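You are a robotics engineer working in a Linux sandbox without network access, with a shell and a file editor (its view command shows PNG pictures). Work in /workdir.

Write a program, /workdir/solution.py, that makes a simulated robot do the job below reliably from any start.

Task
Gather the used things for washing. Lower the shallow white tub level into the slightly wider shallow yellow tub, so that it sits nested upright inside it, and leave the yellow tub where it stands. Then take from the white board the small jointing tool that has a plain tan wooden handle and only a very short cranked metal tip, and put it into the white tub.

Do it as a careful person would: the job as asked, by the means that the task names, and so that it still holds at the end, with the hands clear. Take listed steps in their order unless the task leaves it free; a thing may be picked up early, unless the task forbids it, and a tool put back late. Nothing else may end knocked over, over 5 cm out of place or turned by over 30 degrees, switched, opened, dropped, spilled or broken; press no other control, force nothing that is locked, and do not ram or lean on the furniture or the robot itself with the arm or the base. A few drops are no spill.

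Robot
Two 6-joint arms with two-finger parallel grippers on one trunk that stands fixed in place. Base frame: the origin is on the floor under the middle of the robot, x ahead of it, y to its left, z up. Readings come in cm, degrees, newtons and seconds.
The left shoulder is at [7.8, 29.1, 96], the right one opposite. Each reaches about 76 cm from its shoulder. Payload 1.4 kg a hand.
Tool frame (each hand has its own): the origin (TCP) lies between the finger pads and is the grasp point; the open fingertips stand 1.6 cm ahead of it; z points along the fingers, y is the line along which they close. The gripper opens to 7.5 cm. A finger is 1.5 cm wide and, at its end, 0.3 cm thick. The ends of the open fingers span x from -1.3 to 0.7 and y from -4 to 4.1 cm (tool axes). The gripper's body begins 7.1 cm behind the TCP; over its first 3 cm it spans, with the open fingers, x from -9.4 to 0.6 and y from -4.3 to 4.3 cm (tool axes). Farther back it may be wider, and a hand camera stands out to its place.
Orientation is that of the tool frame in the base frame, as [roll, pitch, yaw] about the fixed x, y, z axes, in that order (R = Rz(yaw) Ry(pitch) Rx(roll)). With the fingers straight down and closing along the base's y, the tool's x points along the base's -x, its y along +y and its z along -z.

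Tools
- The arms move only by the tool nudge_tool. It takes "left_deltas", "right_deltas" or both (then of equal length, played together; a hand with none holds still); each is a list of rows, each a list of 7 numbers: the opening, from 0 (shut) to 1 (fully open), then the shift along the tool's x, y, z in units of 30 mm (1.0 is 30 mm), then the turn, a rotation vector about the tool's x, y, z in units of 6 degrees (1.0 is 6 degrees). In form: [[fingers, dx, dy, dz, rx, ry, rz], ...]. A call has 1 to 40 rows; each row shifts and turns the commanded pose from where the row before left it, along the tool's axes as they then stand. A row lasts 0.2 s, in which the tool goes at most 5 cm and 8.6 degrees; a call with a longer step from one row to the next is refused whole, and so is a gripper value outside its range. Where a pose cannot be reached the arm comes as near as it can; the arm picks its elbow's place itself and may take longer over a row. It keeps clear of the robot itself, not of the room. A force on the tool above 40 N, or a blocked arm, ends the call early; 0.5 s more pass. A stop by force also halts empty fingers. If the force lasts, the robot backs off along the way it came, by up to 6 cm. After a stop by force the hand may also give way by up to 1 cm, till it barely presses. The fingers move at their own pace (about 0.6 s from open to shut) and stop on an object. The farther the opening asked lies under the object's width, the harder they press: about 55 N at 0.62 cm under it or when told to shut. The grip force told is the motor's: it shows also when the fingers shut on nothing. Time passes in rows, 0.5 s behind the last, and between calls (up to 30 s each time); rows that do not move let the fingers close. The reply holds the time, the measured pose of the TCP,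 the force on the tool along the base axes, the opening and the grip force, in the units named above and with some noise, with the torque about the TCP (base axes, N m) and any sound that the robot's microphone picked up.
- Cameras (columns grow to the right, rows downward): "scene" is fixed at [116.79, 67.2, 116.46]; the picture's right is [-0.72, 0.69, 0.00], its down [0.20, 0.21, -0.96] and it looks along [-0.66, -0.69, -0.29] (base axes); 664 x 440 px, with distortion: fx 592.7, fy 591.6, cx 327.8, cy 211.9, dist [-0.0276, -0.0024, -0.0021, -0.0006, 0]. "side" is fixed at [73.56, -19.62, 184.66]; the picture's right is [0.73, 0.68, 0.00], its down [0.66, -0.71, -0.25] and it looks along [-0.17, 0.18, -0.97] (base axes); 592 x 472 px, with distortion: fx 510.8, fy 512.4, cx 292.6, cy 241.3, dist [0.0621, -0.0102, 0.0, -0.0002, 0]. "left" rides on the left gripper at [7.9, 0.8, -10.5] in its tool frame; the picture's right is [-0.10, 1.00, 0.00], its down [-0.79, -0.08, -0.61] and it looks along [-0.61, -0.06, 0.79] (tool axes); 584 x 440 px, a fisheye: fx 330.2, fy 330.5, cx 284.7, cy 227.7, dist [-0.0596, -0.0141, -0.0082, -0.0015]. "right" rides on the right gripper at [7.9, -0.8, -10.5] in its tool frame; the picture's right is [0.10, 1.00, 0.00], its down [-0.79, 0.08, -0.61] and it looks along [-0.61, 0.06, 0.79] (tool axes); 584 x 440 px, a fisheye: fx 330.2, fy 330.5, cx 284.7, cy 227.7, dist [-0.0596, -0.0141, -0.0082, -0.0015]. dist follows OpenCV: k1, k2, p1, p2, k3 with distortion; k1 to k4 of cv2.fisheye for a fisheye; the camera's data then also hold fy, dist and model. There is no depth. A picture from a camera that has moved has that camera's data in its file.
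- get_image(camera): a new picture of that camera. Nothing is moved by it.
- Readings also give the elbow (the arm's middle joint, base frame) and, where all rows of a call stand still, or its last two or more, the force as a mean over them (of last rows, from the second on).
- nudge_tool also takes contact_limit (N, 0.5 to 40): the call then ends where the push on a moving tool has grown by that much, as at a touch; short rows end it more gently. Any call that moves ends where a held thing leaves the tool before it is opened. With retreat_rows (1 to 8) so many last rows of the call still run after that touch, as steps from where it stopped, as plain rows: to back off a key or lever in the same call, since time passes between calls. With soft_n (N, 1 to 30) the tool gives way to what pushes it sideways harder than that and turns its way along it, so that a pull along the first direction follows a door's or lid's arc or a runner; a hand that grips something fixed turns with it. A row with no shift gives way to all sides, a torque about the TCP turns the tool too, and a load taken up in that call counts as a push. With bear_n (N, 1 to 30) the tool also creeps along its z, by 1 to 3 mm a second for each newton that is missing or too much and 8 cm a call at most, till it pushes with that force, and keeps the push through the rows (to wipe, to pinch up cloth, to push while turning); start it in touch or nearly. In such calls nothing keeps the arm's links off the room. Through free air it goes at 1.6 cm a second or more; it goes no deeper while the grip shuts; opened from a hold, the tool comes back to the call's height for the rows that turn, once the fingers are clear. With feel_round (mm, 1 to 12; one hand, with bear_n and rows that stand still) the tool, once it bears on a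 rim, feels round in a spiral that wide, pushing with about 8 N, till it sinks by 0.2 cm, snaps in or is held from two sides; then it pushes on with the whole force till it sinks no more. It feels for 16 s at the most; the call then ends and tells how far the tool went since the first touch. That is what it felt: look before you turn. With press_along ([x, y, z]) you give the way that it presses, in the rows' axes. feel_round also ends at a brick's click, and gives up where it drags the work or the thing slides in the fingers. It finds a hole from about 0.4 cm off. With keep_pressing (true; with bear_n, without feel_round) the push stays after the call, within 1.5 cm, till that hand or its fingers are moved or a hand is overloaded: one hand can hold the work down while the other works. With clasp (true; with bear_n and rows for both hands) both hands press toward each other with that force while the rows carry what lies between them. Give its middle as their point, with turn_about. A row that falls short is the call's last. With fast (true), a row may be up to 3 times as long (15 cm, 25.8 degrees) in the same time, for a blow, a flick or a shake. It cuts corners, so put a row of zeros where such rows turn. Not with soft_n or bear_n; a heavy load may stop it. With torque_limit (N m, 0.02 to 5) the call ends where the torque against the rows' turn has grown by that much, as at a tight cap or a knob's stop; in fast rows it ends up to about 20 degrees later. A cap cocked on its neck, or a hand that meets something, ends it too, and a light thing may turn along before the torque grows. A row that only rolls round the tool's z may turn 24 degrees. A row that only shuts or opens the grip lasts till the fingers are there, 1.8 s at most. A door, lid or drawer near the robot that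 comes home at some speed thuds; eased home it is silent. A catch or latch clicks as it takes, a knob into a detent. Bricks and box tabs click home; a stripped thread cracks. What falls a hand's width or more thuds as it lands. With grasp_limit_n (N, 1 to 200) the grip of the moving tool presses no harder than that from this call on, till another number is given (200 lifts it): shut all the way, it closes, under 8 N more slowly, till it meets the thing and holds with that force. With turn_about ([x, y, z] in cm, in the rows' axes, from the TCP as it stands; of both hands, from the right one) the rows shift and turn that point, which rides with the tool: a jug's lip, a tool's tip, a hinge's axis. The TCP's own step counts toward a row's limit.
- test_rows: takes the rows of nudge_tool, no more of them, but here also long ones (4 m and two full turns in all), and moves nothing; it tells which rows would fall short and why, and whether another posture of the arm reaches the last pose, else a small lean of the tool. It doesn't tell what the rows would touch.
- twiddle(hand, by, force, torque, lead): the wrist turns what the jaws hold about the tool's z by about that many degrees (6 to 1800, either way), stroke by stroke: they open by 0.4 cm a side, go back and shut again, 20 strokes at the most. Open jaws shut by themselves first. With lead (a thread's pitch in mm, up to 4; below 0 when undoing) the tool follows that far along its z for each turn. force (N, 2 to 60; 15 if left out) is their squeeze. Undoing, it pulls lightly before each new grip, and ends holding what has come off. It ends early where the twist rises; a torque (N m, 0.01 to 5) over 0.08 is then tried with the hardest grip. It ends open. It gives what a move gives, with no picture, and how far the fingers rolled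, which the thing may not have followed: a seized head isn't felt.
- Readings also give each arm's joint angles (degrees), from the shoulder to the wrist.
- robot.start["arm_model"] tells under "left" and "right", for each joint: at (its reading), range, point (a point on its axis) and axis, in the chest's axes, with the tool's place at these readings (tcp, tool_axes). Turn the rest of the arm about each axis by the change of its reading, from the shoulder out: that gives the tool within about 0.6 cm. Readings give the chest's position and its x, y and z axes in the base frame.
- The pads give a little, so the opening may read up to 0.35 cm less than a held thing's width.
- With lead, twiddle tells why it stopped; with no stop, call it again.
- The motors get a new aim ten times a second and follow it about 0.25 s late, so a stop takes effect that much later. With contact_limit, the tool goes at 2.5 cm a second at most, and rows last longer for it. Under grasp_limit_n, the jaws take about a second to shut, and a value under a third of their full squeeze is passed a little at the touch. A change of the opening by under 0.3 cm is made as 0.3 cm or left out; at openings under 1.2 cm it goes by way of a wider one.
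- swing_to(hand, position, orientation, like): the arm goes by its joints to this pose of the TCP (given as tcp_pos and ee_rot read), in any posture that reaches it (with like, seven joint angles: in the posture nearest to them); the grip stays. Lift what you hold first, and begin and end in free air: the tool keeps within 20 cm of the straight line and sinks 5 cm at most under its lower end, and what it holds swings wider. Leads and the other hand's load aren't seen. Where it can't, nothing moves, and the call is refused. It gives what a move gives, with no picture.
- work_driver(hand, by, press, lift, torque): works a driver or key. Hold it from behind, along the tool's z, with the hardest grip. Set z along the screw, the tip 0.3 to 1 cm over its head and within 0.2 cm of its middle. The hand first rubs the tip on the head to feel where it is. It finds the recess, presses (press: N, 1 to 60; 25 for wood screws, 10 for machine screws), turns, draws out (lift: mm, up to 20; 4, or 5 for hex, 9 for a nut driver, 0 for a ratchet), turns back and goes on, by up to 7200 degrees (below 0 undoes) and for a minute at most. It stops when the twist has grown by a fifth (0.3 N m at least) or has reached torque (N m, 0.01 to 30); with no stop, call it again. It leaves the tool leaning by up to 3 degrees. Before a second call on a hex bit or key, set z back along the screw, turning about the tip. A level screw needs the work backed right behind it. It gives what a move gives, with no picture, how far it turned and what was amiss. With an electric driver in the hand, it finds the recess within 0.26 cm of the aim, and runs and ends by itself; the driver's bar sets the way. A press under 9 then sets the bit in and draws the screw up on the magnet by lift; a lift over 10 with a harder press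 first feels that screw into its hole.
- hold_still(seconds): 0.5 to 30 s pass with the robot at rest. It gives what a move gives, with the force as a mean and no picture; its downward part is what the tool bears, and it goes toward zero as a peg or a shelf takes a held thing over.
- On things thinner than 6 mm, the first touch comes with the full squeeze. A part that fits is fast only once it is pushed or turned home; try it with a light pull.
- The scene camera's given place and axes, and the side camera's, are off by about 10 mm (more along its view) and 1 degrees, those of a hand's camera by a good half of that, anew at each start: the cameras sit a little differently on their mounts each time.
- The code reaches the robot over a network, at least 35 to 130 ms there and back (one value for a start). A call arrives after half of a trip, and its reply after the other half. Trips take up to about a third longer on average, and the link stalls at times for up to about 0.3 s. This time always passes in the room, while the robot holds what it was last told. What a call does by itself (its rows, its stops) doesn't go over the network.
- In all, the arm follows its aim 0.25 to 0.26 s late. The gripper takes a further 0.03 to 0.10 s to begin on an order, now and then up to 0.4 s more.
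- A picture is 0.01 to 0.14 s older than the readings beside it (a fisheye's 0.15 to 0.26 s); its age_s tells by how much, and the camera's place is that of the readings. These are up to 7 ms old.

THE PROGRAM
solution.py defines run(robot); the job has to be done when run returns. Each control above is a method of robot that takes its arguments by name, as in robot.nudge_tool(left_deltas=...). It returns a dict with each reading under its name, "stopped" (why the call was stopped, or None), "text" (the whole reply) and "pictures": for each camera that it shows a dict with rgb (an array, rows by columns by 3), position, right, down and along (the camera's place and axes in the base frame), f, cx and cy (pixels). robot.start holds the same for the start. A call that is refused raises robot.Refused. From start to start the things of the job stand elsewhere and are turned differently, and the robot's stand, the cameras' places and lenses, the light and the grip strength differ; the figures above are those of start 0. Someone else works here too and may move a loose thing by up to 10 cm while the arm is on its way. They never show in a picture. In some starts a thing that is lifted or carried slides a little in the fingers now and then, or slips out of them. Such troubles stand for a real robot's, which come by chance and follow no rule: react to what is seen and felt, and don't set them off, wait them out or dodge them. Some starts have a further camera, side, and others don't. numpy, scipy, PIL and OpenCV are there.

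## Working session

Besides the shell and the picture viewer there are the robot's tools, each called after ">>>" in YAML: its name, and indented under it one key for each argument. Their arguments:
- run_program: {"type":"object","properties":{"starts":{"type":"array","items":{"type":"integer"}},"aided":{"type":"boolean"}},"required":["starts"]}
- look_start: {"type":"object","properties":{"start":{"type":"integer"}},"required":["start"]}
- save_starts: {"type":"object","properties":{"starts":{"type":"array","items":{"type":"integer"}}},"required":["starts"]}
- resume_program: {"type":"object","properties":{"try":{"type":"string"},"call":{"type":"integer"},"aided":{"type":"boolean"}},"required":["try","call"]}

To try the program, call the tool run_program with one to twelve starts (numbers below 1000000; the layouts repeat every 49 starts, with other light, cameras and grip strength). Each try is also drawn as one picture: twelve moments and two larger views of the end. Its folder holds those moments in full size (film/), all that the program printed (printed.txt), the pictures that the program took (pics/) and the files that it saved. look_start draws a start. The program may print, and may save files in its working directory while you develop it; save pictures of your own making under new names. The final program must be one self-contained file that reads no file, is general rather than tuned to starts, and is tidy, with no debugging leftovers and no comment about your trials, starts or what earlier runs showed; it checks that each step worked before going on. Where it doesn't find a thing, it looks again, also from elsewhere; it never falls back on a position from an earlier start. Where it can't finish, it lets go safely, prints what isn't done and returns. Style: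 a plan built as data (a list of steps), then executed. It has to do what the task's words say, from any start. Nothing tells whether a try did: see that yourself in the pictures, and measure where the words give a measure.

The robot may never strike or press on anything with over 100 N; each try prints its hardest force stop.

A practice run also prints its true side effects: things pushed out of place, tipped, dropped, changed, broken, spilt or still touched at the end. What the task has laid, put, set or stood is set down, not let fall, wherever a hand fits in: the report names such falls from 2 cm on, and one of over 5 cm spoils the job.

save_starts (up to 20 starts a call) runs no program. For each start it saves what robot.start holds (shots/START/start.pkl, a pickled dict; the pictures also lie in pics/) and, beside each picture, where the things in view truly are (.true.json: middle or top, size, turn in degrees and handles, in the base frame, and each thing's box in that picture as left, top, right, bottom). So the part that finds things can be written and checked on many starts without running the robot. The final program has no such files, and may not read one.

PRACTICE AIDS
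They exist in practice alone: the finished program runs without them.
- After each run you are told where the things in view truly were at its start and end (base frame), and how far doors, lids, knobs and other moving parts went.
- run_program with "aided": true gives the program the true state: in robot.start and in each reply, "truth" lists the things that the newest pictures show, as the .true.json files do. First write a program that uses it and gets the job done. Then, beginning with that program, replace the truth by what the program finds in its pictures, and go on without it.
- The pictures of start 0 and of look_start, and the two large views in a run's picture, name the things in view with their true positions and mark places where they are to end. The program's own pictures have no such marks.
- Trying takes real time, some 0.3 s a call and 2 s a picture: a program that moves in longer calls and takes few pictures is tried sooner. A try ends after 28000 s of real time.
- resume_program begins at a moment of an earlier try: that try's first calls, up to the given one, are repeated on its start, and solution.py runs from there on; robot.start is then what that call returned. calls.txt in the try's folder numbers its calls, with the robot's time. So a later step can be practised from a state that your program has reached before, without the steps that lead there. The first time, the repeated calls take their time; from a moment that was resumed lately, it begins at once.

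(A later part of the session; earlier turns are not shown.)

```bash
cd /workdir && cat src/50_linkage.py src/60_planning.py src/70_hand.py
```

```text
# ---------------------------------------------------------------- what an arm can reach

class Linkage:
    """An arm's joint angles for poses of its tool, with the elbow up."""
    JOINTS = [0, 1, 3, 4, 5, 6]

    def __init__(self, model, chest):
        points, axes = np.array(model["point"]) + chest, np.array(model["axis"])
        tool = Pose(np.array(model["tcp"]) + chest, np.transpose(model["tool_axes"]))
        fingers, out = tool.R[:, 2], unit(np.cross(axes[1], Z))
        wrist = points[6] + fingers * ((points[5] - points[6]) @ fingers)
        self.base, self.wrist = points[0] * [1, 1, 0], tool.inverse()(wrist)
        chain = (np.array([points[1], points[3], points[4], wrist]) - self.base) @ (out + 1j * Z)
        self.shoulder, self.links = chain[0], abs(np.diff(chain))
        self.low, self.high = np.array(model["range"])[self.JOINTS].T
        self.now = np.array(model["at"])[self.JOINTS]
        pitch = np.cross(out, Z)
        self.signs = np.sign((axes[self.JOINTS] * [Z, pitch, pitch, pitch, out, fingers]).sum(1))
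        self.zero = self._angles(tool)[0]

    def _angles(self, pose):
        upper, fore, hand = self.links
        wrist, fingers = pose(self.wrist) - self.base, pose.R[..., 2]
        out = toward(bearing(wrist))
        plane = out + 1j * Z
        dip = np.angle((fingers * plane).sum(-1))
        span = (wrist * plane).sum(-1) - hand * np.exp(1j * dip) - self.shoulder
        elbow = -np.arccos(np.clip((abs(span) ** 2 - upper ** 2 - fore ** 2) / (2 * upper * fore), -1, 1))
        lift = np.angle(span / (upper + fore * np.exp(1j * elbow)))
        sway = np.arcsin(np.clip((fingers * np.cross(Z, out)).sum(-1), -1, 1))
        under = out * np.sin(dip)[..., None] - Z * np.cos(dip)[..., None]
        roll = np.arctan2((np.cross(under, pose.R[..., 0]) * fingers).sum(-1), (under * pose.R[..., 0]).sum(-1))
        angles = np.degrees(np.stack([np.radians(bearing(wrist)), lift, elbow, dip - lift - elbow, sway, roll], -1))
        return angles, upper + fore - abs(span)

    def distance(self, points):
        return np.linalg.norm((points - self.base)[..., :2], axis=-1)

    def joints(self, pose):
        return self.now + self.signs * wrapped(self._angles(pose)[0] - self.zero)

    def turned(self, pose, angles):
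        """The tool's pose after the joints have turned by small angles."""
        probe = 0.01 * np.eye(6)
        rates = (self.joints(Pose(pose.p + probe[:, :3], spin(probe[:, 3:]) @ pose.R)) - self.joints(pose)) / 0.01
        change = np.linalg.lstsq(rates.T, angles, rcond=1e-3)[0]
        return Pose(pose.p + change[:3], spin(change[3:]) @ pose.R)

    def stiction(self, pose):
        """By how many degrees each joint's command must lead it before it follows."""
        return np.array([0.2, 0.015 * self.distance(pose.p), 0.4, 0.4, 0.3, 0.3])

    def margins(self, pose):
        """The length that the arm has to spare, and the least angle left to a joint's end."""
        joints = self.joints(pose)
        return self._angles(pose)[1], np.minimum(joints - self.low, self.high - joints).min(-1)

    def eased(self, pose, most=5.0):
        """The pose drawn toward the arm's base, by so much at most, where it would stretch the arm."""
        return pose.shifted(-toward(bearing(pose.p - self.base)) * min(most, excess(3.0, self.margins(pose)[0])))

    def strain(self, pose):
        """0 for an easy pose, 1 at the edge of what is safe to ask for, and steeply more beyond."""
        spare, angle = self.margins(pose)
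        return (excess(4.0, spare) / 3.0) ** 4 + (excess(12.0, angle) / 8.0) ** 4


# ---------------------------------------------------------------- choosing grips and set-down poses

RIM_DEPTH = 2.5         # how far the fingertips reach down the white tub's wall
RIM_OPENING = 4.5
FETCH_DEPTH = 1.5       # the same two for a pinch that only draws a far tub nearer
FETCH_OPENING = 6.2
EASY_REACH = 68.5       # a tub that is farther from the arm's base is drawn nearer first
RIM_SLANT = 12.0        # at this slant the outer fingertip lies against the wall under the bead
TUB_HOVER = 8.0         # height of the carried tub's rim over the yellow one's
LYING_DEPTH = 2.5       # how far the jointer's middle lies under the rim when its butt rests in the tub


@dataclass
class Grasp:
    cost: float
    grip: Pose              # the tool in the thing's frame
    opening: float
    squared: Pose = None    # the same after the fingers have shut
    swing: float = 0.0      # the turn about the vertical on the way to the target


def tip_advance(depth, lean):
    """How far along the fingers the TCP lies past a point that their tips are to pass by this depth."""
    lean = np.radians(lean)
    return (depth - 0.45 * abs(np.sin(lean))) / np.cos(lean) - Fingers.TIP


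def standoff(grip):
    """From here the hand's camera has the thing that the grip is to take in full view."""
    return grip.shifted(12.0 * unit(0.9 * Z - grip.R @ Fingers.GAZE))


def hover(grip):
    """Just clear of the thing, straight up between the fingers' faces."""
    across = grip.R[..., 1]
    return grip.shifted(3.3 * unit(Z - across * across[..., 2:]))


def rim_grip(heading, side, lean, skew, depth=RIM_DEPTH):
    """The tool's pose in a tub's frame that pinches the wall on its left (1) or right (-1).

    With a skew the fingers meet the wall askew and swing the tub square to them as they shut.
    """
    R = about(Z, skew) @ about(X, -side * RIM_SLANT) @ about(Y, -lean) @ FINGERS_DOWN
    wall = np.multiply.outer(side, Y) * (WHITE.rim - 0.25) - Z * depth / 2
    return Pose(R=about(Z, heading)) @ Pose(wall + R[..., 2] * tip_advance(depth / 2, lean)[..., None], R)


def bump_into(yellow, *tools):
    """How deep the hand would come into the room round the yellow tub at these poses."""
    balls = Fingers(FETCH_OPENING).balls
    return sum(excess(YELLOW.overlap(yellow.inverse() @ tool, balls, 2.5)) for tool in tools)


def plan_fetch(linkage, white, yellow):
    """A shallow pinch on the near side of the white tub's rim, which reaches farthest."""
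    def cost(side, lean, skew, heading):
        grip = white.pose @ rim_grip(heading, np.sign(side), lean, skew, FETCH_DEPTH)
        strain = linkage.strain(grip) + linkage.strain(hover(grip))
        bump = bump_into(yellow, grip, standoff(grip), grip.shifted(-5.0 * toward(bearing(white.middle - linkage.base))))
        return 5 * strain + 3 * bump + ((lean - 25) / 25) ** 2 + (skew / 25) ** 2

    (side, lean, skew, heading), least = cheapest(cost, (-1, 1), (0, 60), (-36, 36), (-150, 150))
    grip, squared = (rim_grip(heading, np.sign(side), lean, angle, FETCH_DEPTH) for angle in (skew, 0.0))
    return Grasp(least, grip, FETCH_OPENING, squared)


def plan_drawing(linkage, tool, white, yellow):
    """The shift that brings the pinched white tub well within reach and keeps it and the hand off the yellow one."""
    def cost(angle, length):
        shift = toward(angle + bearing(linkage.base - white.p)) * length[:, None]
        far = excess(linkage.distance(white.p + shift), EASY_REACH - 5.0)
        close = sum(excess(WHITE.rim + YELLOW.rim + 5.0, np.linalg.norm(white.p + t * shift - yellow.p, axis=1))
                    for t in (0.5, 1.0))
        return (far / 2) ** 2 + close ** 2 + 3 * bump_into(yellow, tool.shifted(shift / 2), tool.shifted(shift)) + length / 10

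    (angle, length), _ = cheapest(cost, (-60, 60), (3, 18))
    return toward(angle + bearing(linkage.base - white.p)) * length


def plan_tub(linkage, white, yellow):
    """A grip on the white tub's rim with which the arm can also lower it into the yellow one."""
    def cost(side, lean, skew, take, give):
        grip = white.pose @ rim_grip(take, np.sign(side), lean, skew)
        seat = yellow @ rim_grip(give, np.sign(side), lean, 0 * skew)
        strain = sum(linkage.strain(pose) for pose in (grip, hover(grip), seat, seat.raised(TUB_HOVER)))
        bump = bump_into(yellow, grip, standoff(grip))
        twist = sum((wrapped(heading - bearing(tub.p - linkage.base)) / 70) ** 2
                    for heading, tub in ((take, white.pose), (give, yellow)))
        return 2 * strain + 3 * bump + twist + ((lean - 25) / 25) ** 2 + (skew / 15) ** 2

    (side, lean, skew, take, give), least = cheapest(cost, (-1, 1), (0, 52), (-20, 20), (-150, 150), (-150, 150))
    side = np.sign(side)
    return Grasp(least, rim_grip(take, side, lean, skew), RIM_OPENING, rim_grip(take, side, lean, 0.0), give - take - skew)


def handle_opening(tilt):
    """A hand that tilts round the handle opens less, or its lower finger would meet the board early."""
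    return 2 * Jointer.RADIUS + np.interp(abs(tilt), [5, 25], [2.8, 1.0])


def handle_grip(station, lean, tilt, facing):
    """The tool's pose in the jointer's frame that holds its handle, facing the crank (1) or the butt (-1)."""
    R = about(X, tilt) @ about(Z, 90 - 90 * facing) @ about(Y, -lean) @ FINGERS_DOWN
    slant = np.radians(abs(tilt))
    depth = np.minimum(0.9, (Jointer.RADIUS - (Jointer.RADIUS + 0.3) * np.sin(slant)) / np.cos(slant))
    return Pose(np.multiply.outer(station, X) + R[..., 2] * tip_advance(depth, lean)[..., None], R)


LAYING_RANGES = (-180, 180), (25, 65), (-90, 90), (-3, 4), (-4, 4)


def laid_in_tub(shape, grip, heading, rise, roll, along, across):
    """The jointer's pose in the tub's frame, butt down and as low as it and the hand that holds it can go."""
    R = about(Y, -rise) @ about(X, roll)
    offset = np.multiply.outer(along, X) + np.multiply.outer(across, Y)
    pose = Pose(R=about(Z, heading)) @ Pose(offset - R @ shape.middle, R)
    fingers = Fingers(2 * Jointer.RADIUS + 1.2).balls
    return pose.raised(np.maximum(WHITE.overlap(pose, shape.balls, 0.5), WHITE.overlap(pose @ grip, fingers, 0.4) + 0.3))


def laying_cost(linkage, shape, grip, tub, *laying):
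    pose = laid_in_tub(shape, grip, *laying)
    tool = tub @ pose @ grip
    drop = pose(shape.middle)[..., 2] + LYING_DEPTH
    twist = (wrapped(bearing(tool.R[..., 1]) - 90 - bearing(tub.p - linkage.base)) / 90) ** 2
    strain = linkage.strain(tool) + linkage.strain(tool.raised(7.0))
    overhang = excess(np.linalg.norm(pose(shape.crank[2] / 2)[..., :2], axis=-1), 2.5)
    return drop + 3 * excess(drop, 1.6) + 0.3 * (overhang ** 2 + twist) + 1.5 * strain


def plan_jointer(linkage, jointer, tub):
    """A grip on the jointer's handle with which the arm can also lay it into the tub."""
    def cost(station, lean, tilt, facing, *laying):
        grip = handle_grip(station, lean, tilt, np.sign(facing))
        tool = jointer.pose @ grip
        strain = linkage.strain(tool) + linkage.strain(tool.raised(4.0))
        bump = excess(WHITE.overlap(tub.inverse() @ tool, Fingers.WRIST_BALLS, 2.0))
        awkward = (tilt / 20) ** 2 + ((station - 6.5) / 3) ** 2 + ((lean - 20) / 30) ** 2 + (facing < 0)
        return 1.5 * strain + 0.3 * awkward + bump + laying_cost(linkage, jointer.shape, grip, tub, *laying)

    (station, lean, tilt, facing, *_), least = cheapest(cost, (3, 9.2), (-20, 44), (-38, 38), (-0.5, 1), *LAYING_RANGES)
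    return Grasp(least, handle_grip(station, lean, tilt, np.sign(facing)), handle_opening(tilt))


def plan_laying(linkage, shape, grip, tub):
    """The jointer's pose in the tub's frame for a grip as it has turned out."""
    laying, _ = cheapest(lambda *laying: laying_cost(linkage, shape, grip, tub, *laying), *LAYING_RANGES)
    return laid_in_tub(shape, grip, *laying)


# ---------------------------------------------------------------- moving a hand

FULL_OPENING = 7.5
TOO_FAR = "the arm can't reach that far"


class Setback(Exception):
    """A step did not work out; the text says why."""


class Hand:
    """One arm with its gripper and its camera."""

    def __init__(self, robot, readings, side):
        self.robot, self.readings, self.side = robot, readings, side
        self.linkage = Linkage(readings["arm_model"][side], np.array(readings["chest position"]))
        self.opening = FULL_OPENING
        self.lead = np.zeros(6)         # by how much each joint's command is ahead of it
        view = View(readings["pictures"][side])
        self.mount = fit(view, Fingers(self.width), self.pose, 0.6, 0.4).pose.inverse() @ view.camera

    @property
    def pose(self):
        turn = Rotation.from_euler("xyz", self.readings[self.side + "_ee_rot"], degrees=True)
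        return Pose(self.readings[self.side + "_tcp_pos"], turn.as_matrix())

    @property
    def width(self):
        return self.readings[self.side + "_width"]

    def play(self, steps, **limits):
        """Play rows of shifts and turns, and come to rest. Returns why they were stopped, if they were."""
        rows = [[self.opening / FULL_OPENING, *map(float, step)] for step in [*steps, np.zeros(6), np.zeros(6)]]
        for first in range(0, len(rows), 40):
            reply = self.robot.nudge_tool(**{self.side + "_deltas": rows[first:first + 40]}, **limits)
            self.readings.update(reply)
            if reply["stopped"] or "out of reach" in reply["text"]:
                return reply["stopped"] or TOO_FAR
        return None

    def move(self, *goals, pace=2.5, **limits):
        """Go by straight lines through the goals, by at most pace cm a row."""
        arm, (*_, before, goal) = self.linkage, (self.pose, *goals)
        last_turns = arm.joints(goal) - arm.joints(goal.blend(before, min(1.0, 3.0 / (0.01 + goal.gap(before)[0]))))
        lead = arm.stiction(goal) * np.clip(last_turns / 0.15, -1, 1)
        steps, at = [], arm.turned(self.pose, self.lead)
        for aim in (*goals[:-1], arm.turned(goal, lead)):
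            distance, angle = at.gap(aim)
            path = at.blend(aim, np.linspace(0, 1, int(max(distance, angle / 2) / pace) + 2))
            hops = path[:-1].inverse() @ path[1:]
            steps.extend(np.c_[hops.p / 3, rotvec_of(hops.R) / 6])
            at = aim
        stopped = self.play(steps, **limits)
        lead = 0.0 if stopped else lead + arm.joints(goal) - arm.joints(self.pose)
        self.lead = np.clip(lead, -arm.stiction(goal), arm.stiction(goal))
        return None if stopped == TOO_FAR and norm(goal.p - self.pose.p) < 1.2 else stopped

    def settle(self, goal, tolerance=0.25, **options):
        """Move, and make up for what the soft joints leave short."""
        for _ in range(3):
            stopped = self.move(goal, **options)
            distance, angle = self.pose.gap(goal)
            if stopped or (distance < tolerance and angle < 5 * tolerance):
                break
        return stopped

    def set_opening(self, opening):
        self.opening = opening
        self.play([np.zeros(6)] * 2)

    def look(self):
        view = View(self.robot.get_image(camera=self.side)["pictures"][self.side], self.pose @ self.mount)
        view.cover(Fingers(self.width), self.pose)
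        return view

    def outpost(self, angle, distance, height, lean):
        """A pose that faces away from the arm's base, at an angle that counts toward the arm's own side."""
        heading = angle if self.side == "left" else -angle
        return Pose(self.linkage.base + toward(heading) * distance + Z * height,
                    about(Z, heading) @ about(Y, -lean) @ FINGERS_DOWN)

    def vantage(self, point, floor):
        """Cost and pose from which the camera looks down on a point from close by."""
        lens, fingers = self.mount.p, Fingers(FULL_OPENING)

        def pose_at(lean, distance, turn):
            R = about(Z, bearing(point - self.linkage.base) + turn) @ about(Y, -lean) @ FINGERS_DOWN
            return Pose(point - R @ lens - distance[..., None] * (R @ unit([-0.39, 0.0, 0.92])), R)

        def cost(lean, distance, turn):
            pose = pose_at(lean, distance, turn)
            low = excess(floor, fingers.lowest(pose))
            return self.linkage.strain(pose) + low ** 2 + ((lean - 8) / 25) ** 2 + ((distance - 25) / 12) ** 2 + (turn / 40) ** 2

        best, least = cheapest(cost, (0, 45), (22, 50), (-60, 60))
        return least, pose_at(*best[:, None])[0]

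    def lowest(self):
        return Fingers(self.width).lowest(self.pose)

    def travel(self, goal, floor):
        """Go to a pose by a way on which no part of the hand is lower than the floor, but at its ends."""
        def lifted(pose):
            return self.linkage.eased(pose.raised(excess(floor, Fingers(self.width).lowest(pose))), 3.0)

        if norm(goal.p - self.pose.p) < 1.0:
            return self.move(goal)
        return self.move(lifted(self.pose), lifted(self.pose.blend(goal, 0.5)), lifted(goal), goal, pace=3.5)
```

```bash
cd /workdir && cat src/80_job.py src/90_debug.py; cat lib.py mm.py dbg.sh sb.sh ed.py r1.py
```

```text
# ---------------------------------------------------------------- the job

CLEAR_Z = BENCH_Z + 11.0        # hands travel above this height
SURVEY = [(0, 41, 96, 12), (0, 53, 100, 38), (-28, 42, 96, 14), (24, 42, 96, 14), (-24, 53, 100, 38), (20, 53, 100, 38),
          (0, 26, 98, 5), (-55, 40, 96, 14), (-40, 26, 98, 5)]       # angle, distance, height, lean
HELD_WIDTH = {WHITE.name: (0.2, 1.1), JOINTER.name: (1.8, 2.9)}
OUT_OF_REACH = 60.0             # no grip that costs more is tried


class Job:
    """The hands, what is known of the things, and the steps of the plan."""

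    def __init__(self, robot):
        self.robot = robot
        readings = dict(robot.start)
        self.hands = [Hand(robot, readings, side) for side in ("right", "left")]
        self.fixed_cameras = [name for name in ("side", "scene") if name in readings["pictures"]]
        self.hand = self.hands[0]
        self.known = {}         # a thing's name: its latest sighting
        self.grasp = None       # the latest grip's plan
        self.held = None        # the carried thing's sighting, in the tool frame
        self.source = None      # the tool's pose where the carried thing was taken
        self.empty_tub = None   # the look of the nested tub's inside before the jointer goes in

    def pose_of(self, shape):
        return self.known[shape.name].pose

    def distance(self, point):
        return min(hand.linkage.distance(point) for hand in self.hands)

    # -- looking

    def fixed_views(self):
        for name in self.fixed_cameras:
            yield View(self.robot.get_image(camera=name)["pictures"][name])

    def survey_views(self):
        for hand in self.hands:
            self.use(hand)
            hand.opening = FULL_OPENING
            for post in SURVEY:
                hand.travel(hand.outpost(*post), CLEAR_Z)
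                yield hand.look()

    def close_view(self, point):
        """A picture of a point from the hand that can come nearest to it."""
        (_, pose), hand = min(((hand.vantage(point, CLEAR_Z), hand) for hand in self.hands), key=lambda pair: pair[0][0])
        self.use(hand)
        hand.opening = FULL_OPENING
        hand.travel(pose, CLEAR_Z)
        return hand.look()

    def locate(self, shape, height, views):
        """Go through views until one shows the thing, at about that height, and a close look bears it out."""
        for view in views:
            found = search(view, shape, np.array([50.0, 0.0, height]), 60.0)
            if found and self.distance(found.middle) < 85.0:
                point = found.middle * [1, 1, 0] + Z * height
                found = search(self.close_view(point), shape, point, 12.0)
                if found and found.merit > 0.48:
                    self.known[shape.name] = found
                    return
        raise Setback(f"can't find the {shape.name}")

    def observe(self, shape, view=None):
        """Measure a thing anew with the working hand's camera; returns how far that moves it."""
        view, last = view or self.hand.look(), self.known[shape.name]
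        found = follow(view, last)
        if not found or found.merit < 0.58:
            rival = search(view, last.shape, last.middle, 15.0)
            if rival and (not found or rival.merit > found.merit + 0.01 * norm(rival.middle - last.middle)):
                found = rival
        if not found:
            raise Setback(f"the {shape.name} isn't in sight where it was")
        self.known[shape.name] = found
        return norm(found.middle - last.middle)

    def look_into_nest(self):
        """Measure the pair of tubs, always from the same place; returns the look of the inside."""
        place = self.pose_of(YELLOW).raised(SEATED).p
        view = self.close_view(place)
        found = search(view, NEST, place, 9.0)
        if not found:
            raise Setback("the white tub isn't seen in the yellow one")
        self.known[NEST.name] = found
        return inside_of(view, found.pose)

    def inspect_load(self):
        """Measure how the carried thing sits in the hand; returns the view, with that thing covered."""
        self.check_grip()
        view, tool = self.hand.look(), self.hand.pose
        found = follow_held(view, self.held, tool)
        if not found:
            raise Setback(f"the {self.held.shape.name} isn't seen in the hand")
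        self.held = Sighting(found.shape, tool.inverse() @ found.pose)
        view.cover(found.shape, found.pose)
        return view

    # -- handling

    def park(self, hand):
        rest = hand.outpost(40, 25, 102, 5)
        if norm(hand.pose.p - rest.p) > 4.0:
            hand.travel(rest, CLEAR_Z)

    def use(self, hand):
        """Make this the working hand, with the other out of its way."""
        if hand is not self.hand:
            self.park(self.hand)
        self.hand = hand

    def grip_on(self, shape):
        """The tool's pose for the planned grip: on the thing as last seen, and leaning as planned."""
        pose = self.pose_of(shape)
        return Pose(pose(self.grasp.grip.p), pose.levelled().R @ self.grasp.grip.R)

    def stand_off(self, shape, planner, other):
        """Plan a grip on a thing with regard to another, and look from near by. True if it is where it was."""
        found = self.known[shape.name]
        level = Sighting(found.shape, Pose(found.middle, found.pose.levelled().R) @ Pose(-found.shape.middle))
        plans = [(planner(hand.linkage, level, self.pose_of(other).levelled()), hand) for hand in self.hands]
        self.grasp, hand = min(plans, key=lambda pair: pair[0].cost)
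        if self.grasp.cost > OUT_OF_REACH:
            raise Setback(f"the {shape.name} is out of reach")
        self.use(hand)
        hand.opening = FULL_OPENING
        hand.travel(standoff(self.grip_on(shape)), CLEAR_Z)
        return self.observe(shape) < 1.5

    def close_in(self, shape):
        """Bring the open fingers round a thing, measuring it anew at each stop. False if it has been moved."""
        hand = self.hand
        hand.opening = self.grasp.opening
        for station, tolerance in ((hover, 0.5), (lambda pose: pose, 0.35)):
            for _ in range(3):
                self.check(hand.settle(station(self.grip_on(shape)), pace=1.2))
                if self.observe(shape) > 2.0:
                    hand.move(hover(hand.pose), pace=1.5)
                    return False
                if norm(station(self.grip_on(shape)).p - hand.pose.p) < tolerance:
                    break
        return True

    def take(self, shape, planner, other):
        if not any(self.stand_off(shape, planner, other) and self.close_in(shape) for _ in range(6)):
            raise Setback(f"the {shape.name} is seen elsewhere each time")
        hand, found = self.hand, self.known[shape.name]
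        in_hand = self.grasp.squared.inverse() if self.grasp.squared else hand.pose.inverse() @ found.pose
        self.source, self.held = hand.pose, Sighting(found.shape, in_hand)
        hand.set_opening(0.0)
        self.check_grip()

    @staticmethod
    def check(stopped):
        if stopped:
            raise Setback(stopped)

    def check_grip(self):
        least, most = HELD_WIDTH[self.held.shape.name]
        if not least < self.hand.width < most:
            raise Setback(f"the fingers don't hold the {self.held.shape.name}")

    def carry(self, *goals, pace=2.0):
        self.check(self.hand.move(*goals, pace=pace))
        self.check_grip()

    def line_up(self, target, tool_goal):
        """Bring the load over its target, measuring both anew after each move."""
        for attempt in range(6):
            self.check(self.hand.settle(tool_goal(), pace=1.2))
            self.observe(target, self.inspect_load())
            if norm(tool_goal().p - self.hand.pose.p) < 0.3 + 0.08 * attempt:
                return
        raise Setback(f"can't line up with the {target.name}")

    def release(self, play):
        """Open by a little, and draw the fingers off along their length."""
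        hand = self.hand
        self.held = None
        hand.set_opening(hand.width + play)
        clear = hand.pose.shifted(-2.5 * hand.pose.R[:, 2]).raised(0.5)
        hand.move(clear, clear.raised(3.0), pace=1.0)

    def let_go(self):
        """After a setback: put back what the hand still holds, and lift it clear."""
        hand, back = self.hand, self.source
        if self.held and hand.width > 0.15:
            rise = excess(hand.pose.p[2], back.p[2]) + 7.0 * (norm((hand.pose.p - back.p)[:2]) > 3.0)
            hand.move(hand.pose.raised(back.p[2] + rise - hand.pose.p[2]), hand.linkage.eased(back.raised(rise)),
                      back.raised(2.0), pace=2.0)
            hand.settle(back.raised(0.2), pace=0.8)
        if self.held:
            self.release(1.5)
        if hand.lowest() < CLEAR_Z:
            hand.move(hover(hand.pose), pace=1.5)

    # -- steps

    def clear_hands(self):
        for hand in self.hands:
            self.park(hand)

    def find_tubs(self):
        overviews = list(self.fixed_views())
        for tub in (YELLOW, WHITE):
            self.locate(tub, BENCH_Z + tub.height, chain(overviews, self.survey_views()))

    def fetch_tub(self):
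        if self.distance(self.pose_of(WHITE).p) > EASY_REACH:
            self.take(WHITE, plan_fetch, YELLOW)
            hand, tool = self.hand, self.hand.pose
            shift = plan_drawing(hand.linkage, tool, tool @ self.held.pose, self.pose_of(YELLOW))
            self.source = tool.shifted(shift)
            self.carry(tool.shifted(shift / 3).raised(0.8), self.source.raised(0.8), pace=1.2)
            self.check(hand.settle(self.source, pace=0.8))
            self.known[WHITE.name] = Sighting(WHITE, Pose(hand.pose(self.held.middle)))
            self.release(2.0)

    def pick_tub(self):
        self.take(WHITE, plan_tub, YELLOW)
        self.carry(self.hand.linkage.eased(self.hand.pose.raised(3.0), 2.0))
        self.inspect_load()

    def tool_over_yellow(self, height=TUB_HOVER, turn=0.0):
        """The tool's pose that holds the white tub on the yellow one's axis."""
        white, yellow = self.hand.pose @ self.held.pose, self.pose_of(YELLOW)
        R = aligning(white.R[:, 2], yellow.R[:, 2]) @ about(white.R[:, 2], turn) @ white.R
        return Pose(yellow(Z * height), R) @ self.held.pose.inverse()

    def nest_tub(self):
        hand = self.hand
        above = self.tool_over_yellow(TUB_HOVER + 1.4, self.grasp.swing)
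        self.carry(hand.linkage.eased(hand.pose.raised(above.p[2] + 0.5 - hand.pose.p[2])), above)
        self.observe(YELLOW, self.inspect_load())
        self.line_up(YELLOW, self.tool_over_yellow)
        depth = -Fingers(hand.width).lowest(self.held.pose.inverse())
        self.check(hand.settle(self.tool_over_yellow(np.clip(depth - 0.5, SEATED, SEATED + 1.4)), pace=0.6))
        self.release(1.0)

    def check_nest(self):
        self.empty_tub = self.look_into_nest()

    def find_jointer(self):
        self.locate(JOINTER, BOARD_Z + Jointer.RADIUS, self.survey_views())

    def pick_jointer(self):
        self.take(JOINTER, plan_jointer, NEST)
        self.inspect_load()
        self.carry(self.hand.linkage.eased(self.hand.pose.raised(4.0), 1.0))
        self.inspect_load()

    def lay_jointer(self):
        hand = self.hand
        laid = plan_laying(hand.linkage, self.held.shape, self.held.pose.inverse(), self.pose_of(NEST))

        def tool_at(height):
            return self.pose_of(NEST) @ laid.raised(height) @ self.held.pose.inverse()

        above = tool_at(9.0)
        above = above.shifted(7.0 * unit((above(hand.mount.p) - above.p) * [1, 1, 0]))
        self.carry(hand.linkage.eased(hand.pose.raised(excess(above.p[2], hand.pose.p[2]))), above)
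        self.observe(NEST, self.inspect_load())
        self.line_up(NEST, lambda: tool_at(6.8))
        self.check(hand.settle(tool_at(0.1), pace=0.8))
        self.release(1.4)

    def check_jointer(self):
        if changed_share(self.empty_tub, self.look_into_nest()) < 0.25:
            raise Setback("the white tub still looks empty")


@dataclass
class Step:
    name: str
    action: object
    fallback: str       # the step to go on with after a setback


PLAN = [
    Step("clear the view", Job.clear_hands, fallback="clear the view"),
    Step("find the tubs", Job.find_tubs, fallback="clear the view"),
    Step("draw the white tub within easy reach", Job.fetch_tub, fallback="clear the view"),
    Step("pick up the white tub", Job.pick_tub, fallback="clear the view"),
    Step("lower it into the yellow tub", Job.nest_tub, fallback="see that it is nested"),
    Step("see that it is nested", Job.check_nest, fallback="clear the view"),
    Step("find the jointer", Job.find_jointer, fallback="find the jointer"),
    Step("pick up the jointer", Job.pick_jointer, fallback="find the jointer"),
    Step("lay it into the white tub", Job.lay_jointer, fallback="see that it lies in the tub"),
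    Step("see that it lies in the tub", Job.check_jointer, fallback="find the jointer"),
    Step("take the hands clear", Job.clear_hands, fallback="take the hands clear"),
]
MOST_SETBACKS = 4


def run(robot):
    job, names = Job(robot), [step.name for step in PLAN]
    at = setbacks = 0
    while at < len(PLAN) and setbacks < MOST_SETBACKS:
        try:
            PLAN[at].action(job)
            at += 1
        except (Setback, robot.Refused) as why:
            print(f"Setback in '{names[at]}': {why}")
            job.let_go()
            at, setbacks = names.index(PLAN[at].fallback), setbacks + 1
    if at < len(PLAN):
        job.clear_hands()
        print("Not done:", "; ".join(names[at:-1]))
    else:
        print("Done: the tubs are nested and the jointer lies in the white one.")




# ======== development only
import pickle, time, traceback
np.set_printoptions(precision=1, suppress=True, linewidth=200)
_LOG = open("debug.txt", "w"); _VIEWS = []; _N = [0]; _FITS = []
def _p(*a): print(*a, file=_LOG); _LOG.flush()
_play = Hand.play
def play(self, steps, **k):
    r = _play(self, steps, **k); _N[0] += (len(steps) + 41) // 40; R = self.readings
    _p("  #%d t%.0f" % (_N[0], R["t"]), self.side[0], "n%d" % len(steps), self.pose.p, "w", self.width, "g", R[self.side + "_grasp_force"], "F", R[self.side + "_force"], r or "",
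       [l for l in R["text"].split("\n") if not l.startswith(("left_", "right_", "chest", "t:")) and "joints allow" not in l] or "")
    return r
Hand.play = play
_move = Hand.move
def move(self, *goals, **k):
    r = _move(self, *goals, **k); g = goals[-1]
    _p("      err", self.pose.p - g.p, "%.1f" % self.pose.gap(g)[1], "margins %.1f %.0f" % self.linkage.margins(g))
    return r
Hand.move = move
_init = View.__init__
def init(self, picture, camera=None):
    _init(self, picture, camera); self.id = len(_VIEWS)
    _VIEWS.append(dict(picture=picture, camera=(self.camera.p, self.camera.R), fits=[], hand=None))
    if len(_VIEWS) > 2: _N[0] += 1
View.__init__ = init
_look = Hand.look
def look(self):
    v = _look(self); _VIEWS[-1]["hand"] = (self.side, self.pose.p, self.pose.R, self.width); return v
Hand.look = look
_best_of = best_of
def _key(s): return s.name + (str(s.roll) if getattr(s, "roll", 0) else "")
def best_of(view, guesses, *a, **k):
    _FITS = guesses
    f = _best_of(view, guesses, *a, **k)
    b = f or (max(_FITS, key=lambda f: f.merit) if _FITS else None)
    if b:
        _VIEWS[view.id]["fits"].append((_key(b.shape), b.pose.p, b.pose.R, f is not None, b.merit))
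        _p("  v%d" % view.id, _key(b.shape), "OK" if f else "NO", "of", len(guesses), "like %.2f score %.2f seen %.2f" % (b.merit, b.score, b.seen), b.middle, rotvec_of(b.pose.R).round(0),
           ("col %.2f" % (whiteness(view, b.pose) or -1)) if isinstance(b.shape, Tub) else "mot %.3f" % mottling(view, b.pose))
    return f
_inspect = Job.inspect_load
def inspect_load(self, *a, **k):
    v = _inspect(self, *a, **k); _p("      held", self.held.middle, rotvec_of(self.held.pose.R).round(0)); return v
Job.inspect_load = inspect_load
_cheapest = cheapest
def cheapest(*a):
    r = _cheapest(*a); _p("  plan %.1f" % r[1], r[0].round(1)); return r
def _wrap(step):
    action = step.action
    def act(job):
        _p("==", step.name)
        try: return action(job)
        except Setback as e: _p("SETBACK", e); raise
    step.action = act
for _s in PLAN: _wrap(_s)
_run = run
def run(robot):
    t = time.process_time()
    try: _run(robot)
    finally:
        for v in _VIEWS:
            v["picture"] = dict(v["picture"], rgb=cv2.imencode(".png", v["picture"]["rgb"])[1])
        pickle.dump(_VIEWS, open("views.pkl", "wb")); print("cpu %.0f views %d" % (time.process_time() - t, len(_VIEWS)))
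import glob,pickle,json,sys,time
for _f in sorted(glob.glob('/workdir/src/[0-8]*.py')): exec(compile(open(_f).read(),_f,'exec'))
from mont import mont
from tab2 import truth
def tcp_of(r,side): return Pose(r[side+'_tcp_pos'],Rotation.from_euler('xyz',r[side+'_ee_rot'],degrees=True).as_matrix())
def start(s): return pickle.load(open(f'/workdir/shots/{s}/start.pkl','rb'))
def draw(v,sights,crop=False,z=1,g=.75,size=None):
    o=(255*(v.rgb[...,::-1]/255.)**g).astype(np.uint8)
    U=[v.project(s.pose(s.shape.outline(s.pose.inverse()(v.camera.p))[0])) for s in sights if s is not None]
    x0=y0=0
    if crop and U:
        A=np.vstack(U);x0,y0=np.clip(A.min(0)-15,0,[o.shape[1]-20,o.shape[0]-20]).astype(int);x1,y1=np.maximum(A.max(0)+15,[x0+20,y0+20]).astype(int);o=o[y0:y1,x0:x1]
    if size: z=size/max(o.shape[:2])
    o=cv2.resize(o,None,fx=z,fy=z,interpolation=cv2.INTER_CUBIC)
    for k,u in enumerate(U):
        for p in (u-[x0,y0]+.5)*z-.5: cv2.circle(o,tuple(p.round().astype(int).tolist()),1,[(0,0,255),(0,255,0),(255,0,255),(0,255,255)][k%4],-1)
    return o
_M={}
def mount(s,side):
    if (s,side) not in _M:
        d=start(s);v=View(d['pictures'][side]);T=tcp_of(d,side)
        _M[s,side]=fit(v,Fingers(d[side+"_width"]),T,.6,.4).pose.inverse()@v.camera
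    return _M[s,side]
def handview(s,side,r,pic):
    T=tcp_of(r,side);v=View(pic,T@mount(s,side))
    v.cover(Fingers(r[side+'_width']),T)
    return v
def true_pose(t):
    if t['name']=='short jointer':
        R=spin(Z*t['yaw']);return Pose(np.array(t['centre'])+R@[-7.8,3.2,0],spin(Z*(t['yaw']-4.5)))
    return Pose([*t['centre'][:2],t['foot_top_z'][1]])
from show import *
# mm.py run:id,id run:id ...
I=[]
for a in sys.argv[1:]:
    run,ids=a.split(':');run=glob.glob('runs/%s_start%s'%tuple(run.split('/')))[0][5:];V=load(run)
    for i in map(int,ids.split(',')):
        d=V[i];o=draw(view_of(d),[Sighting(SH[f[0]],Pose(f[1],f[2])) for f in d['fits']]);I.append((o,'%s v%d '%(run[9:],i%len(V))+' '.join('%s%.2f%s'%(f[0][0],f[4],'' if f[3] else '!') for f in d['fits'])))
cols=min(len(I),3) if len(I)<=6 else 4 if len(I)<=16 else 5;w=min(520,1640//cols)
J=[]
for o,t in I: o=cv2.resize(o,(w,w*3//4),interpolation=cv2.INTER_AREA);cv2.putText(o,t,(4,w*3//4-6),0,.5,(0,255,0));J.append(o)
J+=[0*J[0]]*(-len(J)%cols);cv2.imwrite('my/m.png',np.vstack([np.hstack(J[k:k+cols]) for k in range(0,len(J),cols)]))
#!/bin/sh
# dbg.sh RUN [from-pattern] : compact log
sed -n "/${2:-==}/,\$p" runs/$1/debug.txt | awk '/^      err/{printf " err%s",substr($0,10);next} /^      held/{printf " H%s",substr($0,11);next} {printf "\n%s",$0}' | sed 's/  */ /g; s/\[ /[/g; s/ \]/]/g; s/ F \[[^]]*\]//; s/margins/m/; s/\.\([] ]\)/\1/g; s/score/sc/' | cut -c1-${3:-170}; echo
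#!/bin/sh
./dbg.sh $1 "==" ${4:-125} | grep -v "^ plan [0-9]\{3,\}" | grep -B${2:-7} -m${3:-3} SETBACK | sed 's/ g [0-9.]*//; s/ of [0-9]* / /; s/ like//'
def sub(f,a,b):
    f=f if '/' in f else __import__('glob').glob('/workdir/src/%s*'%f)[0]
    s=open(f).read(); assert s.count(a)==1,(f,a,s.count(a)); open(f,'w').write(s.replace(a,b))
from show import *
np.set_printoptions(precision=1,suppress=True,linewidth=170)
I=[]
def add(v,g,t):
    if g: print(t,getattr(g.shape,'roll',''),g.middle,rotvec_of(g.pose.R),'%.2f %.2f'%(g.score,g.merit))
    else: print(t,None)
    I.append(cv2.resize(draw(v,[g]),(400,300),interpolation=cv2.INTER_AREA));cv2.putText(I[-1],t,(2,12),0,.45,(0,255,0))
V=load('021_start8');f=V[25]['fits'][0];last=Sighting(JOINTER,Pose(f[1],f[2]));print(last.middle)
for b in (26,27,28,29):
    v=view_of(V[b]);last=follow(v,last);add(v,last,'8/%d'%b)
V=load('021_start45');f=V[24]['fits'][0];held=Sighting(JOINTER,Pose(*V[24]['hand'][1:3]).inverse()@Pose(f[1],f[2]))
v=view_of(V[25]);T=Pose(*V[25]['hand'][1:3]);g=follow_held(v,held,T);add(v,g,'45/25');h=T.inverse()@g.pose;print(h(JOINTER.middle),rotvec_of(h.R@held.pose.R.T))
for run,ids,c in (('021_start8',(42,44),(55,-27,79)),('021_start18',(32,34),(58,-23,79)),('021_start41',(24,26),(59,-20,79)),('021_start45',(27,),(54,-30,79))):
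    V=load(run)
    for i in ids:
        v=view_of(V[i]);t=time.time();add(v,search(v,JOINTER,np.array(c,float),15),run[9:]+'/%d'%i)
print(time.time()-t)
I+=[0*I[0]]*(-len(I)%4);cv2.imwrite('my/m.png',np.vstack([np.hstack(I[k:k+4]) for k in range(0,len(I),4)]))
```

```bash
cd /workdir && cat show.py; ls runs | tail -30; for s in 8 41 45 18; do echo "--- $s"; cat runs/021_start$s/printed.txt; done; ./dbg.sh 021_start45 "== pick up the jointer" 150 | head -60
```

```text
from lib import *
SH={'white tub':WHITE,'yellow tub':YELLOW,'jointer':JOINTER,'nested tubs':NEST,'pair of tubs':NEST,'over':Jointer(160),**{'jointer%d'%j.roll:j for j in ROLLED_JOINTERS}}
def load(run):
    V=pickle.load(open(f'/workdir/runs/{run}/views.pkl','rb'))
    for d in V: d['picture']['rgb']=cv2.imdecode(d['picture']['rgb'],1)
    return V
def view_of(d):
    v=View(d['picture'],Pose(*d['camera']))
    if d['hand']: v.cover(Fingers(d['hand'][3]),Pose(*d['hand'][1:3]))
    return v
if __name__=='__main__':
    V=load(sys.argv[1]);ids=[int(a) for a in sys.argv[2:]] or range(2,len(V));I=[]
    cols=2 if len(ids)<=4 else 3 if len(ids)<=9 else 4 if len(ids)<=16 else 5 if len(ids)<=30 else 6
    for i in ids:
        d=V[i];o=draw(view_of(d),[Sighting(SH[f[0]],Pose(f[1],f[2])) for f in d['fits']]);w=min(700,1800//cols);o=cv2.resize(o,(w,w*3//4),interpolation=cv2.INTER_AREA)
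        cv2.putText(o,'v%d '%i+' '.join('%s%.2f%s'%(f[0][0],f[4],'' if f[3] else '!') for f in d['fits']),(4,14),0,.5,(0,255,0));I.append(o)
    I+=[0*I[0]]*(-len(I)%cols);cv2.imwrite('/workdir/my/m.png',np.vstack([np.hstack(I[k:k+cols]) for k in range(0,len(I),cols)]))
016_start75
016_start81
017_start0
017_start12
017_start47
017_start9
018_start0
018_start47
018_start9
019_start0
019_start26
019_start32
019_start37
019_start47
020_start0
020_start23
020_start35
020_start37
020_start47
020_start8
021_start0
021_start11
021_start15
021_start18
021_start21
021_start35
021_start41
021_start45
021_start46
021_start8
--- 8
Setback in 'pick up the jointer': the fingers don't hold the jointer
Setback in 'lay it into the white tub': stopped in row 4 (right hand): the held thing left the tool; the commanded pose is now the measured one
Setback in 'see that it lies in the tub': the white tub still looks empty
Setback in 'find the jointer': can't find the jointer
Not done: find the jointer; pick up the jointer; lay it into the white tub; see that it lies in the tub
cpu 212 views 60
--- 41
Setback in 'lay it into the white tub': stopped in row 6 (right hand): the held thing left the tool; the commanded pose is now the measured one
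Setback in 'see that it lies in the tub': the white tub still looks empty
Setback in 'find the jointer': can't find the jointer
Setback in 'lay it into the white tub': the arm can't reach that far
Not done: see that it lies in the tub
cpu 177 views 51
--- 45
Setback in 'lay it into the white tub': the jointer isn't seen in the hand
Setback in 'see that it lies in the tub': the white tub still looks empty
Setback in 'find the jointer': can't find the jointer
Setback in 'find the jointer': can't find the jointer
Not done: find the jointer; pick up the jointer; lay it into the white tub; see that it lies in the tub
cpu 268 views 68
--- 18
Setback in 'lay it into the white tub': stopped in row 5 (right hand): the held thing left the tool; the commanded pose is now the measured one
Setback in 'see that it lies in the tub': the white tub still looks empty
Setback in 'find the jointer': can't find the jointer
Done: the tubs are nested and the jointer lies in the white one.
cpu 228 views 71

== pick up the jointer
 plan 0.3 [6.4 12.1 1.2 0.5 47 28.9 -14.4 0.9 0.5]
 plan 163.7 [3 43.5 -38 0.4 10.2 25 38.4 0.7 0.9]
 #56 t124 r n6 [48.4 -31.7 90.5] w 7.5 g 0.0 err [0.2 0.1 -0.4] 0.4 m 7.5 29
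 v20 jointer OK of 3 like 0.63 sc 0.62 seen 1.00 [53.4 -30.6 79.2] [-1 4 15] mot 0.005
 #58 t128 r n8 [53.4 -30.4 83.5] w 5.4 g 0.0 err [0.1 0.2 0.2] 0.4 m 5.4 36
 #59 t129 r n1 [53.6 -30.6 83.3] w 5.4 g 0.2 err [0.2 0 0] 0.6 m 5.4 36
 v21 jointer OK of 3 like 0.68 sc 0.73 seen 0.71 [53.8 -30.4 79.1] [1 2 15] mot 0.039
 #61 t132 r n4 [54.1 -30.4 80] w 5.4 g 0.0 err [0.4 0 0.2] 1.0 m 5.7 41
 #62 t133 r n1 [53.9 -30.4 79.7] w 5.4 g 0.0 err [0.1 -0 -0.1] 0.2 m 5.7 41
 v22 jointer OK of 3 like 0.70 sc 0.73 seen 0.70 [54 -30.2 79.1] [0 2 16] mot 0.035
 #64 t136 r n2 [53.8 -30.4 79.7] w 2.44 g 57.0 
 v23 jointer OK of 3 like 0.65 sc 0.72 seen 0.50 [54.1 -30.4 79] [-3 1 16] mot 0.053 H [-0.1 -0 0.7] [-2 -166 -6]
 #66 t138 r n3 [53.7 -30.4 83.3] w 2.44 g 57.2 err [-0.1 -0 -0.4] 0.7 m 4.8 34
 v24 jointer OK of 3 like 0.64 sc 0.72 seen 0.49 [53.9 -30.3 82.6] [-3 1 16] mot 0.058 H [-0.1 -0 0.8] [-2 -167 -6]
== lay it into the white tub
 plan 0.2 [55.2 28.8 -18.8 0.9 0.5]
 #68 t145 r n23 [38.3 2.3 90.4] w 2.42 g 56.9 err [-0.2 -0.4 -0.6] 1.4 m 18.4 61
 v25 jointer NO of 3 like 0.20 sc 0.34 seen 1.00 [39.8 2.6 86.2] [-20 5 50] mot 0.003
SETBACK the jointer isn't seen in the hand
 #70 t153 r n31 [55.8 -30.7 84] w 2.42 g 56.4 err [1.9 -0.2 2.3] 5.6 m 5.3 37
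 #71 t156 r n6 [54.3 -30.9 80.4] w 2.38 g 57.4 err [0.5 -0.4 0.4] 1.5 m 5.7 41
 #72 t157 r n1 [54.3 -30.8 80.4] w 2.38 g 56.7 err [0.5 -0.4 0.4] 1.3 m 5.7 41
 #73 t158 r n2 [54.3 -30.8 80.4] w 2.38 g 56.9 err [0.4 -0.3 0.4] 1.3 m 5.7 41
 #74 t160 r n2 [53.4 -30.2 79.5] w 3.88 g 1.4 
 #75 t162 r n8 [51.6 -30 83.2] w 3.88 g 0.1 err [-1.4 0.4 -2.2] 5.4 m 4.8 31
 #76 t164 r n3 [51.6 -30.1 86.8] w 3.88 g 0.0 err [-0.1 0.1 0.3] 0.5 m 3.6 21
== see that it lies in the tub
 plan 0.2 [17.7 25.7 0.3]
 plan 0.0 [8 25 0]
 #77 t167 r n10 [30.6 -36.4 102.2] w 3.88 g 0.0 err [0.4 0.1 0.2] 1.5 m 12.2 8
 #78 t171 l n12 [40.8 8.4 96.1] w 7.48 g 0.1 err [-0.4 -0.1 0.3] 0.9 m 4.7 14
 v26 pair of tubs OK of 5 like 0.64 sc 0.71 seen 1.00 [43.7 7.7 83.9] [3 -1 -0] col 1.12
SETBACK the white tub still looks empty
== find the jointer
 #80 t176 l n12 [30.5 36.2 101.6] w 7.48 g 0.0 err [0.4 -0.3 -0.4] 0.7 m 12.2 8
 #81 t179 r n8 [46.6 -30.2 96.3] w 3.88 g 0.1 err [-0.4 -0.2 0.3] 0.8 m 6.2 20
 v27 jointer NO of 10 like 0.37 sc 0.46 seen 0.76 [105.9 13.6 75.2] [6 4 96] mot 0.007
 #83 t187 r n6 [58.8 -30.1 100.5] w 3.88 g 0.1 err [-0.2 -0.1 0.5] 0.6 m 4.4 41
 v28 jointer NO of 10 like 0.31 sc 0.39 seen 1.00 [95.7 9.2 82.1] [-3 2 96] mot 0.009
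 #85 t195 r n10 [43.2 -10.4 96.4] w 3.88 g 0.0 err [0.1 -0.1 0.4] 0.7 m 6.1 22
 v29 over NO of 10 like 0.18 sc 0.50 seen 1.00 [54.3 60 79] [-4 -5 127] mot 0.007
 #87 t204 r n14 [44.3 -47.1 96.2] w 3.88 g 0.0 err [-0 -0 0.2] 0.7 m 6.1 22
 v30 jointer NO of 10 like 0.33 sc 0.49 seen 1.00 [102.7 -28.8 75.1] [5 15 138] mot 0.005
 #89 t212 r n14 [54.4 -8.4 100.4] w 3.88 g 0.1 err [-0 0.1 0.4] 0.5 m 4.4 41
 v31 jointer NO of 10 like 0.29 sc 0.52 seen 1.00 [116 21.8 75.5] [8 20 174] mot 0.007
 #91 t221 r n14 [56.1 -48.1 100.5] w 3.88 g 0.1 err [0.3 0 0.5] 1.2 m 4.4 41
 v32 jointer NO of 10 like 0.41 sc 0.48 seen 1.00 [70.6 -33.3 79.2] [2 7 139] mot 0.013
 #93 t228 r n12 [32.4 -30 98.2] w 3.88 g 0.0 err [0.3 0 0.2] 0.1 m 14.4 17
 v33 jointer OK of 10 like 0.45 sc 0.45 seen 0.73 [67.8 62.9 74.5] [-6 -6 -72] mot 0.005
 plan 1263.1 [45 50 0.6]
 plan 1.3 [34.3 30.1 -0.7]
 #95 t236 r n6 [30.1 -36.3 101.7] w 3.88 g 0.0 err [-0.1 0.2 -0.3] 1.2 m 12.2 8
 #96 t240 l n13 [57.3 56.1 91.5] w 7.48 g 0.0 err [0.3 -0.5 0.2] 0.7 m 2.7 44
 v34 jointer NO of 10 like 0.21 sc 0.36 seen 1.00 [75.5 66.8 81.4] [-5 8 -137] mot 0.014
 #98 t246 r n14 [28.4 2.6 96.4] w 3.88 g 0.0 err [-0.6 -0.2 0.4] 0.6 m 7.8 25
 v35 jointer NO of 10 like 0.38 sc 0.45 seen 1.00 [106.2 20.6 75.2] [-15 7 80] mot 0.005
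 #100 t254 r n8 [26.1 -12.9 98] w 3.88 g 0.0 err [0.1 0.4 0] 0.7 m 14.4 17
 v36 jointer NO of 10 like 0.40 sc 0.50 seen 1.00 [23.5 52.3 75.8] [-18 -2 -13] mot 0.016
```

```bash
cd /workdir && OMP_NUM_THREADS=1 python mm.py 021/45:22,23,24,25,26,27
```

```text
(no output)
```

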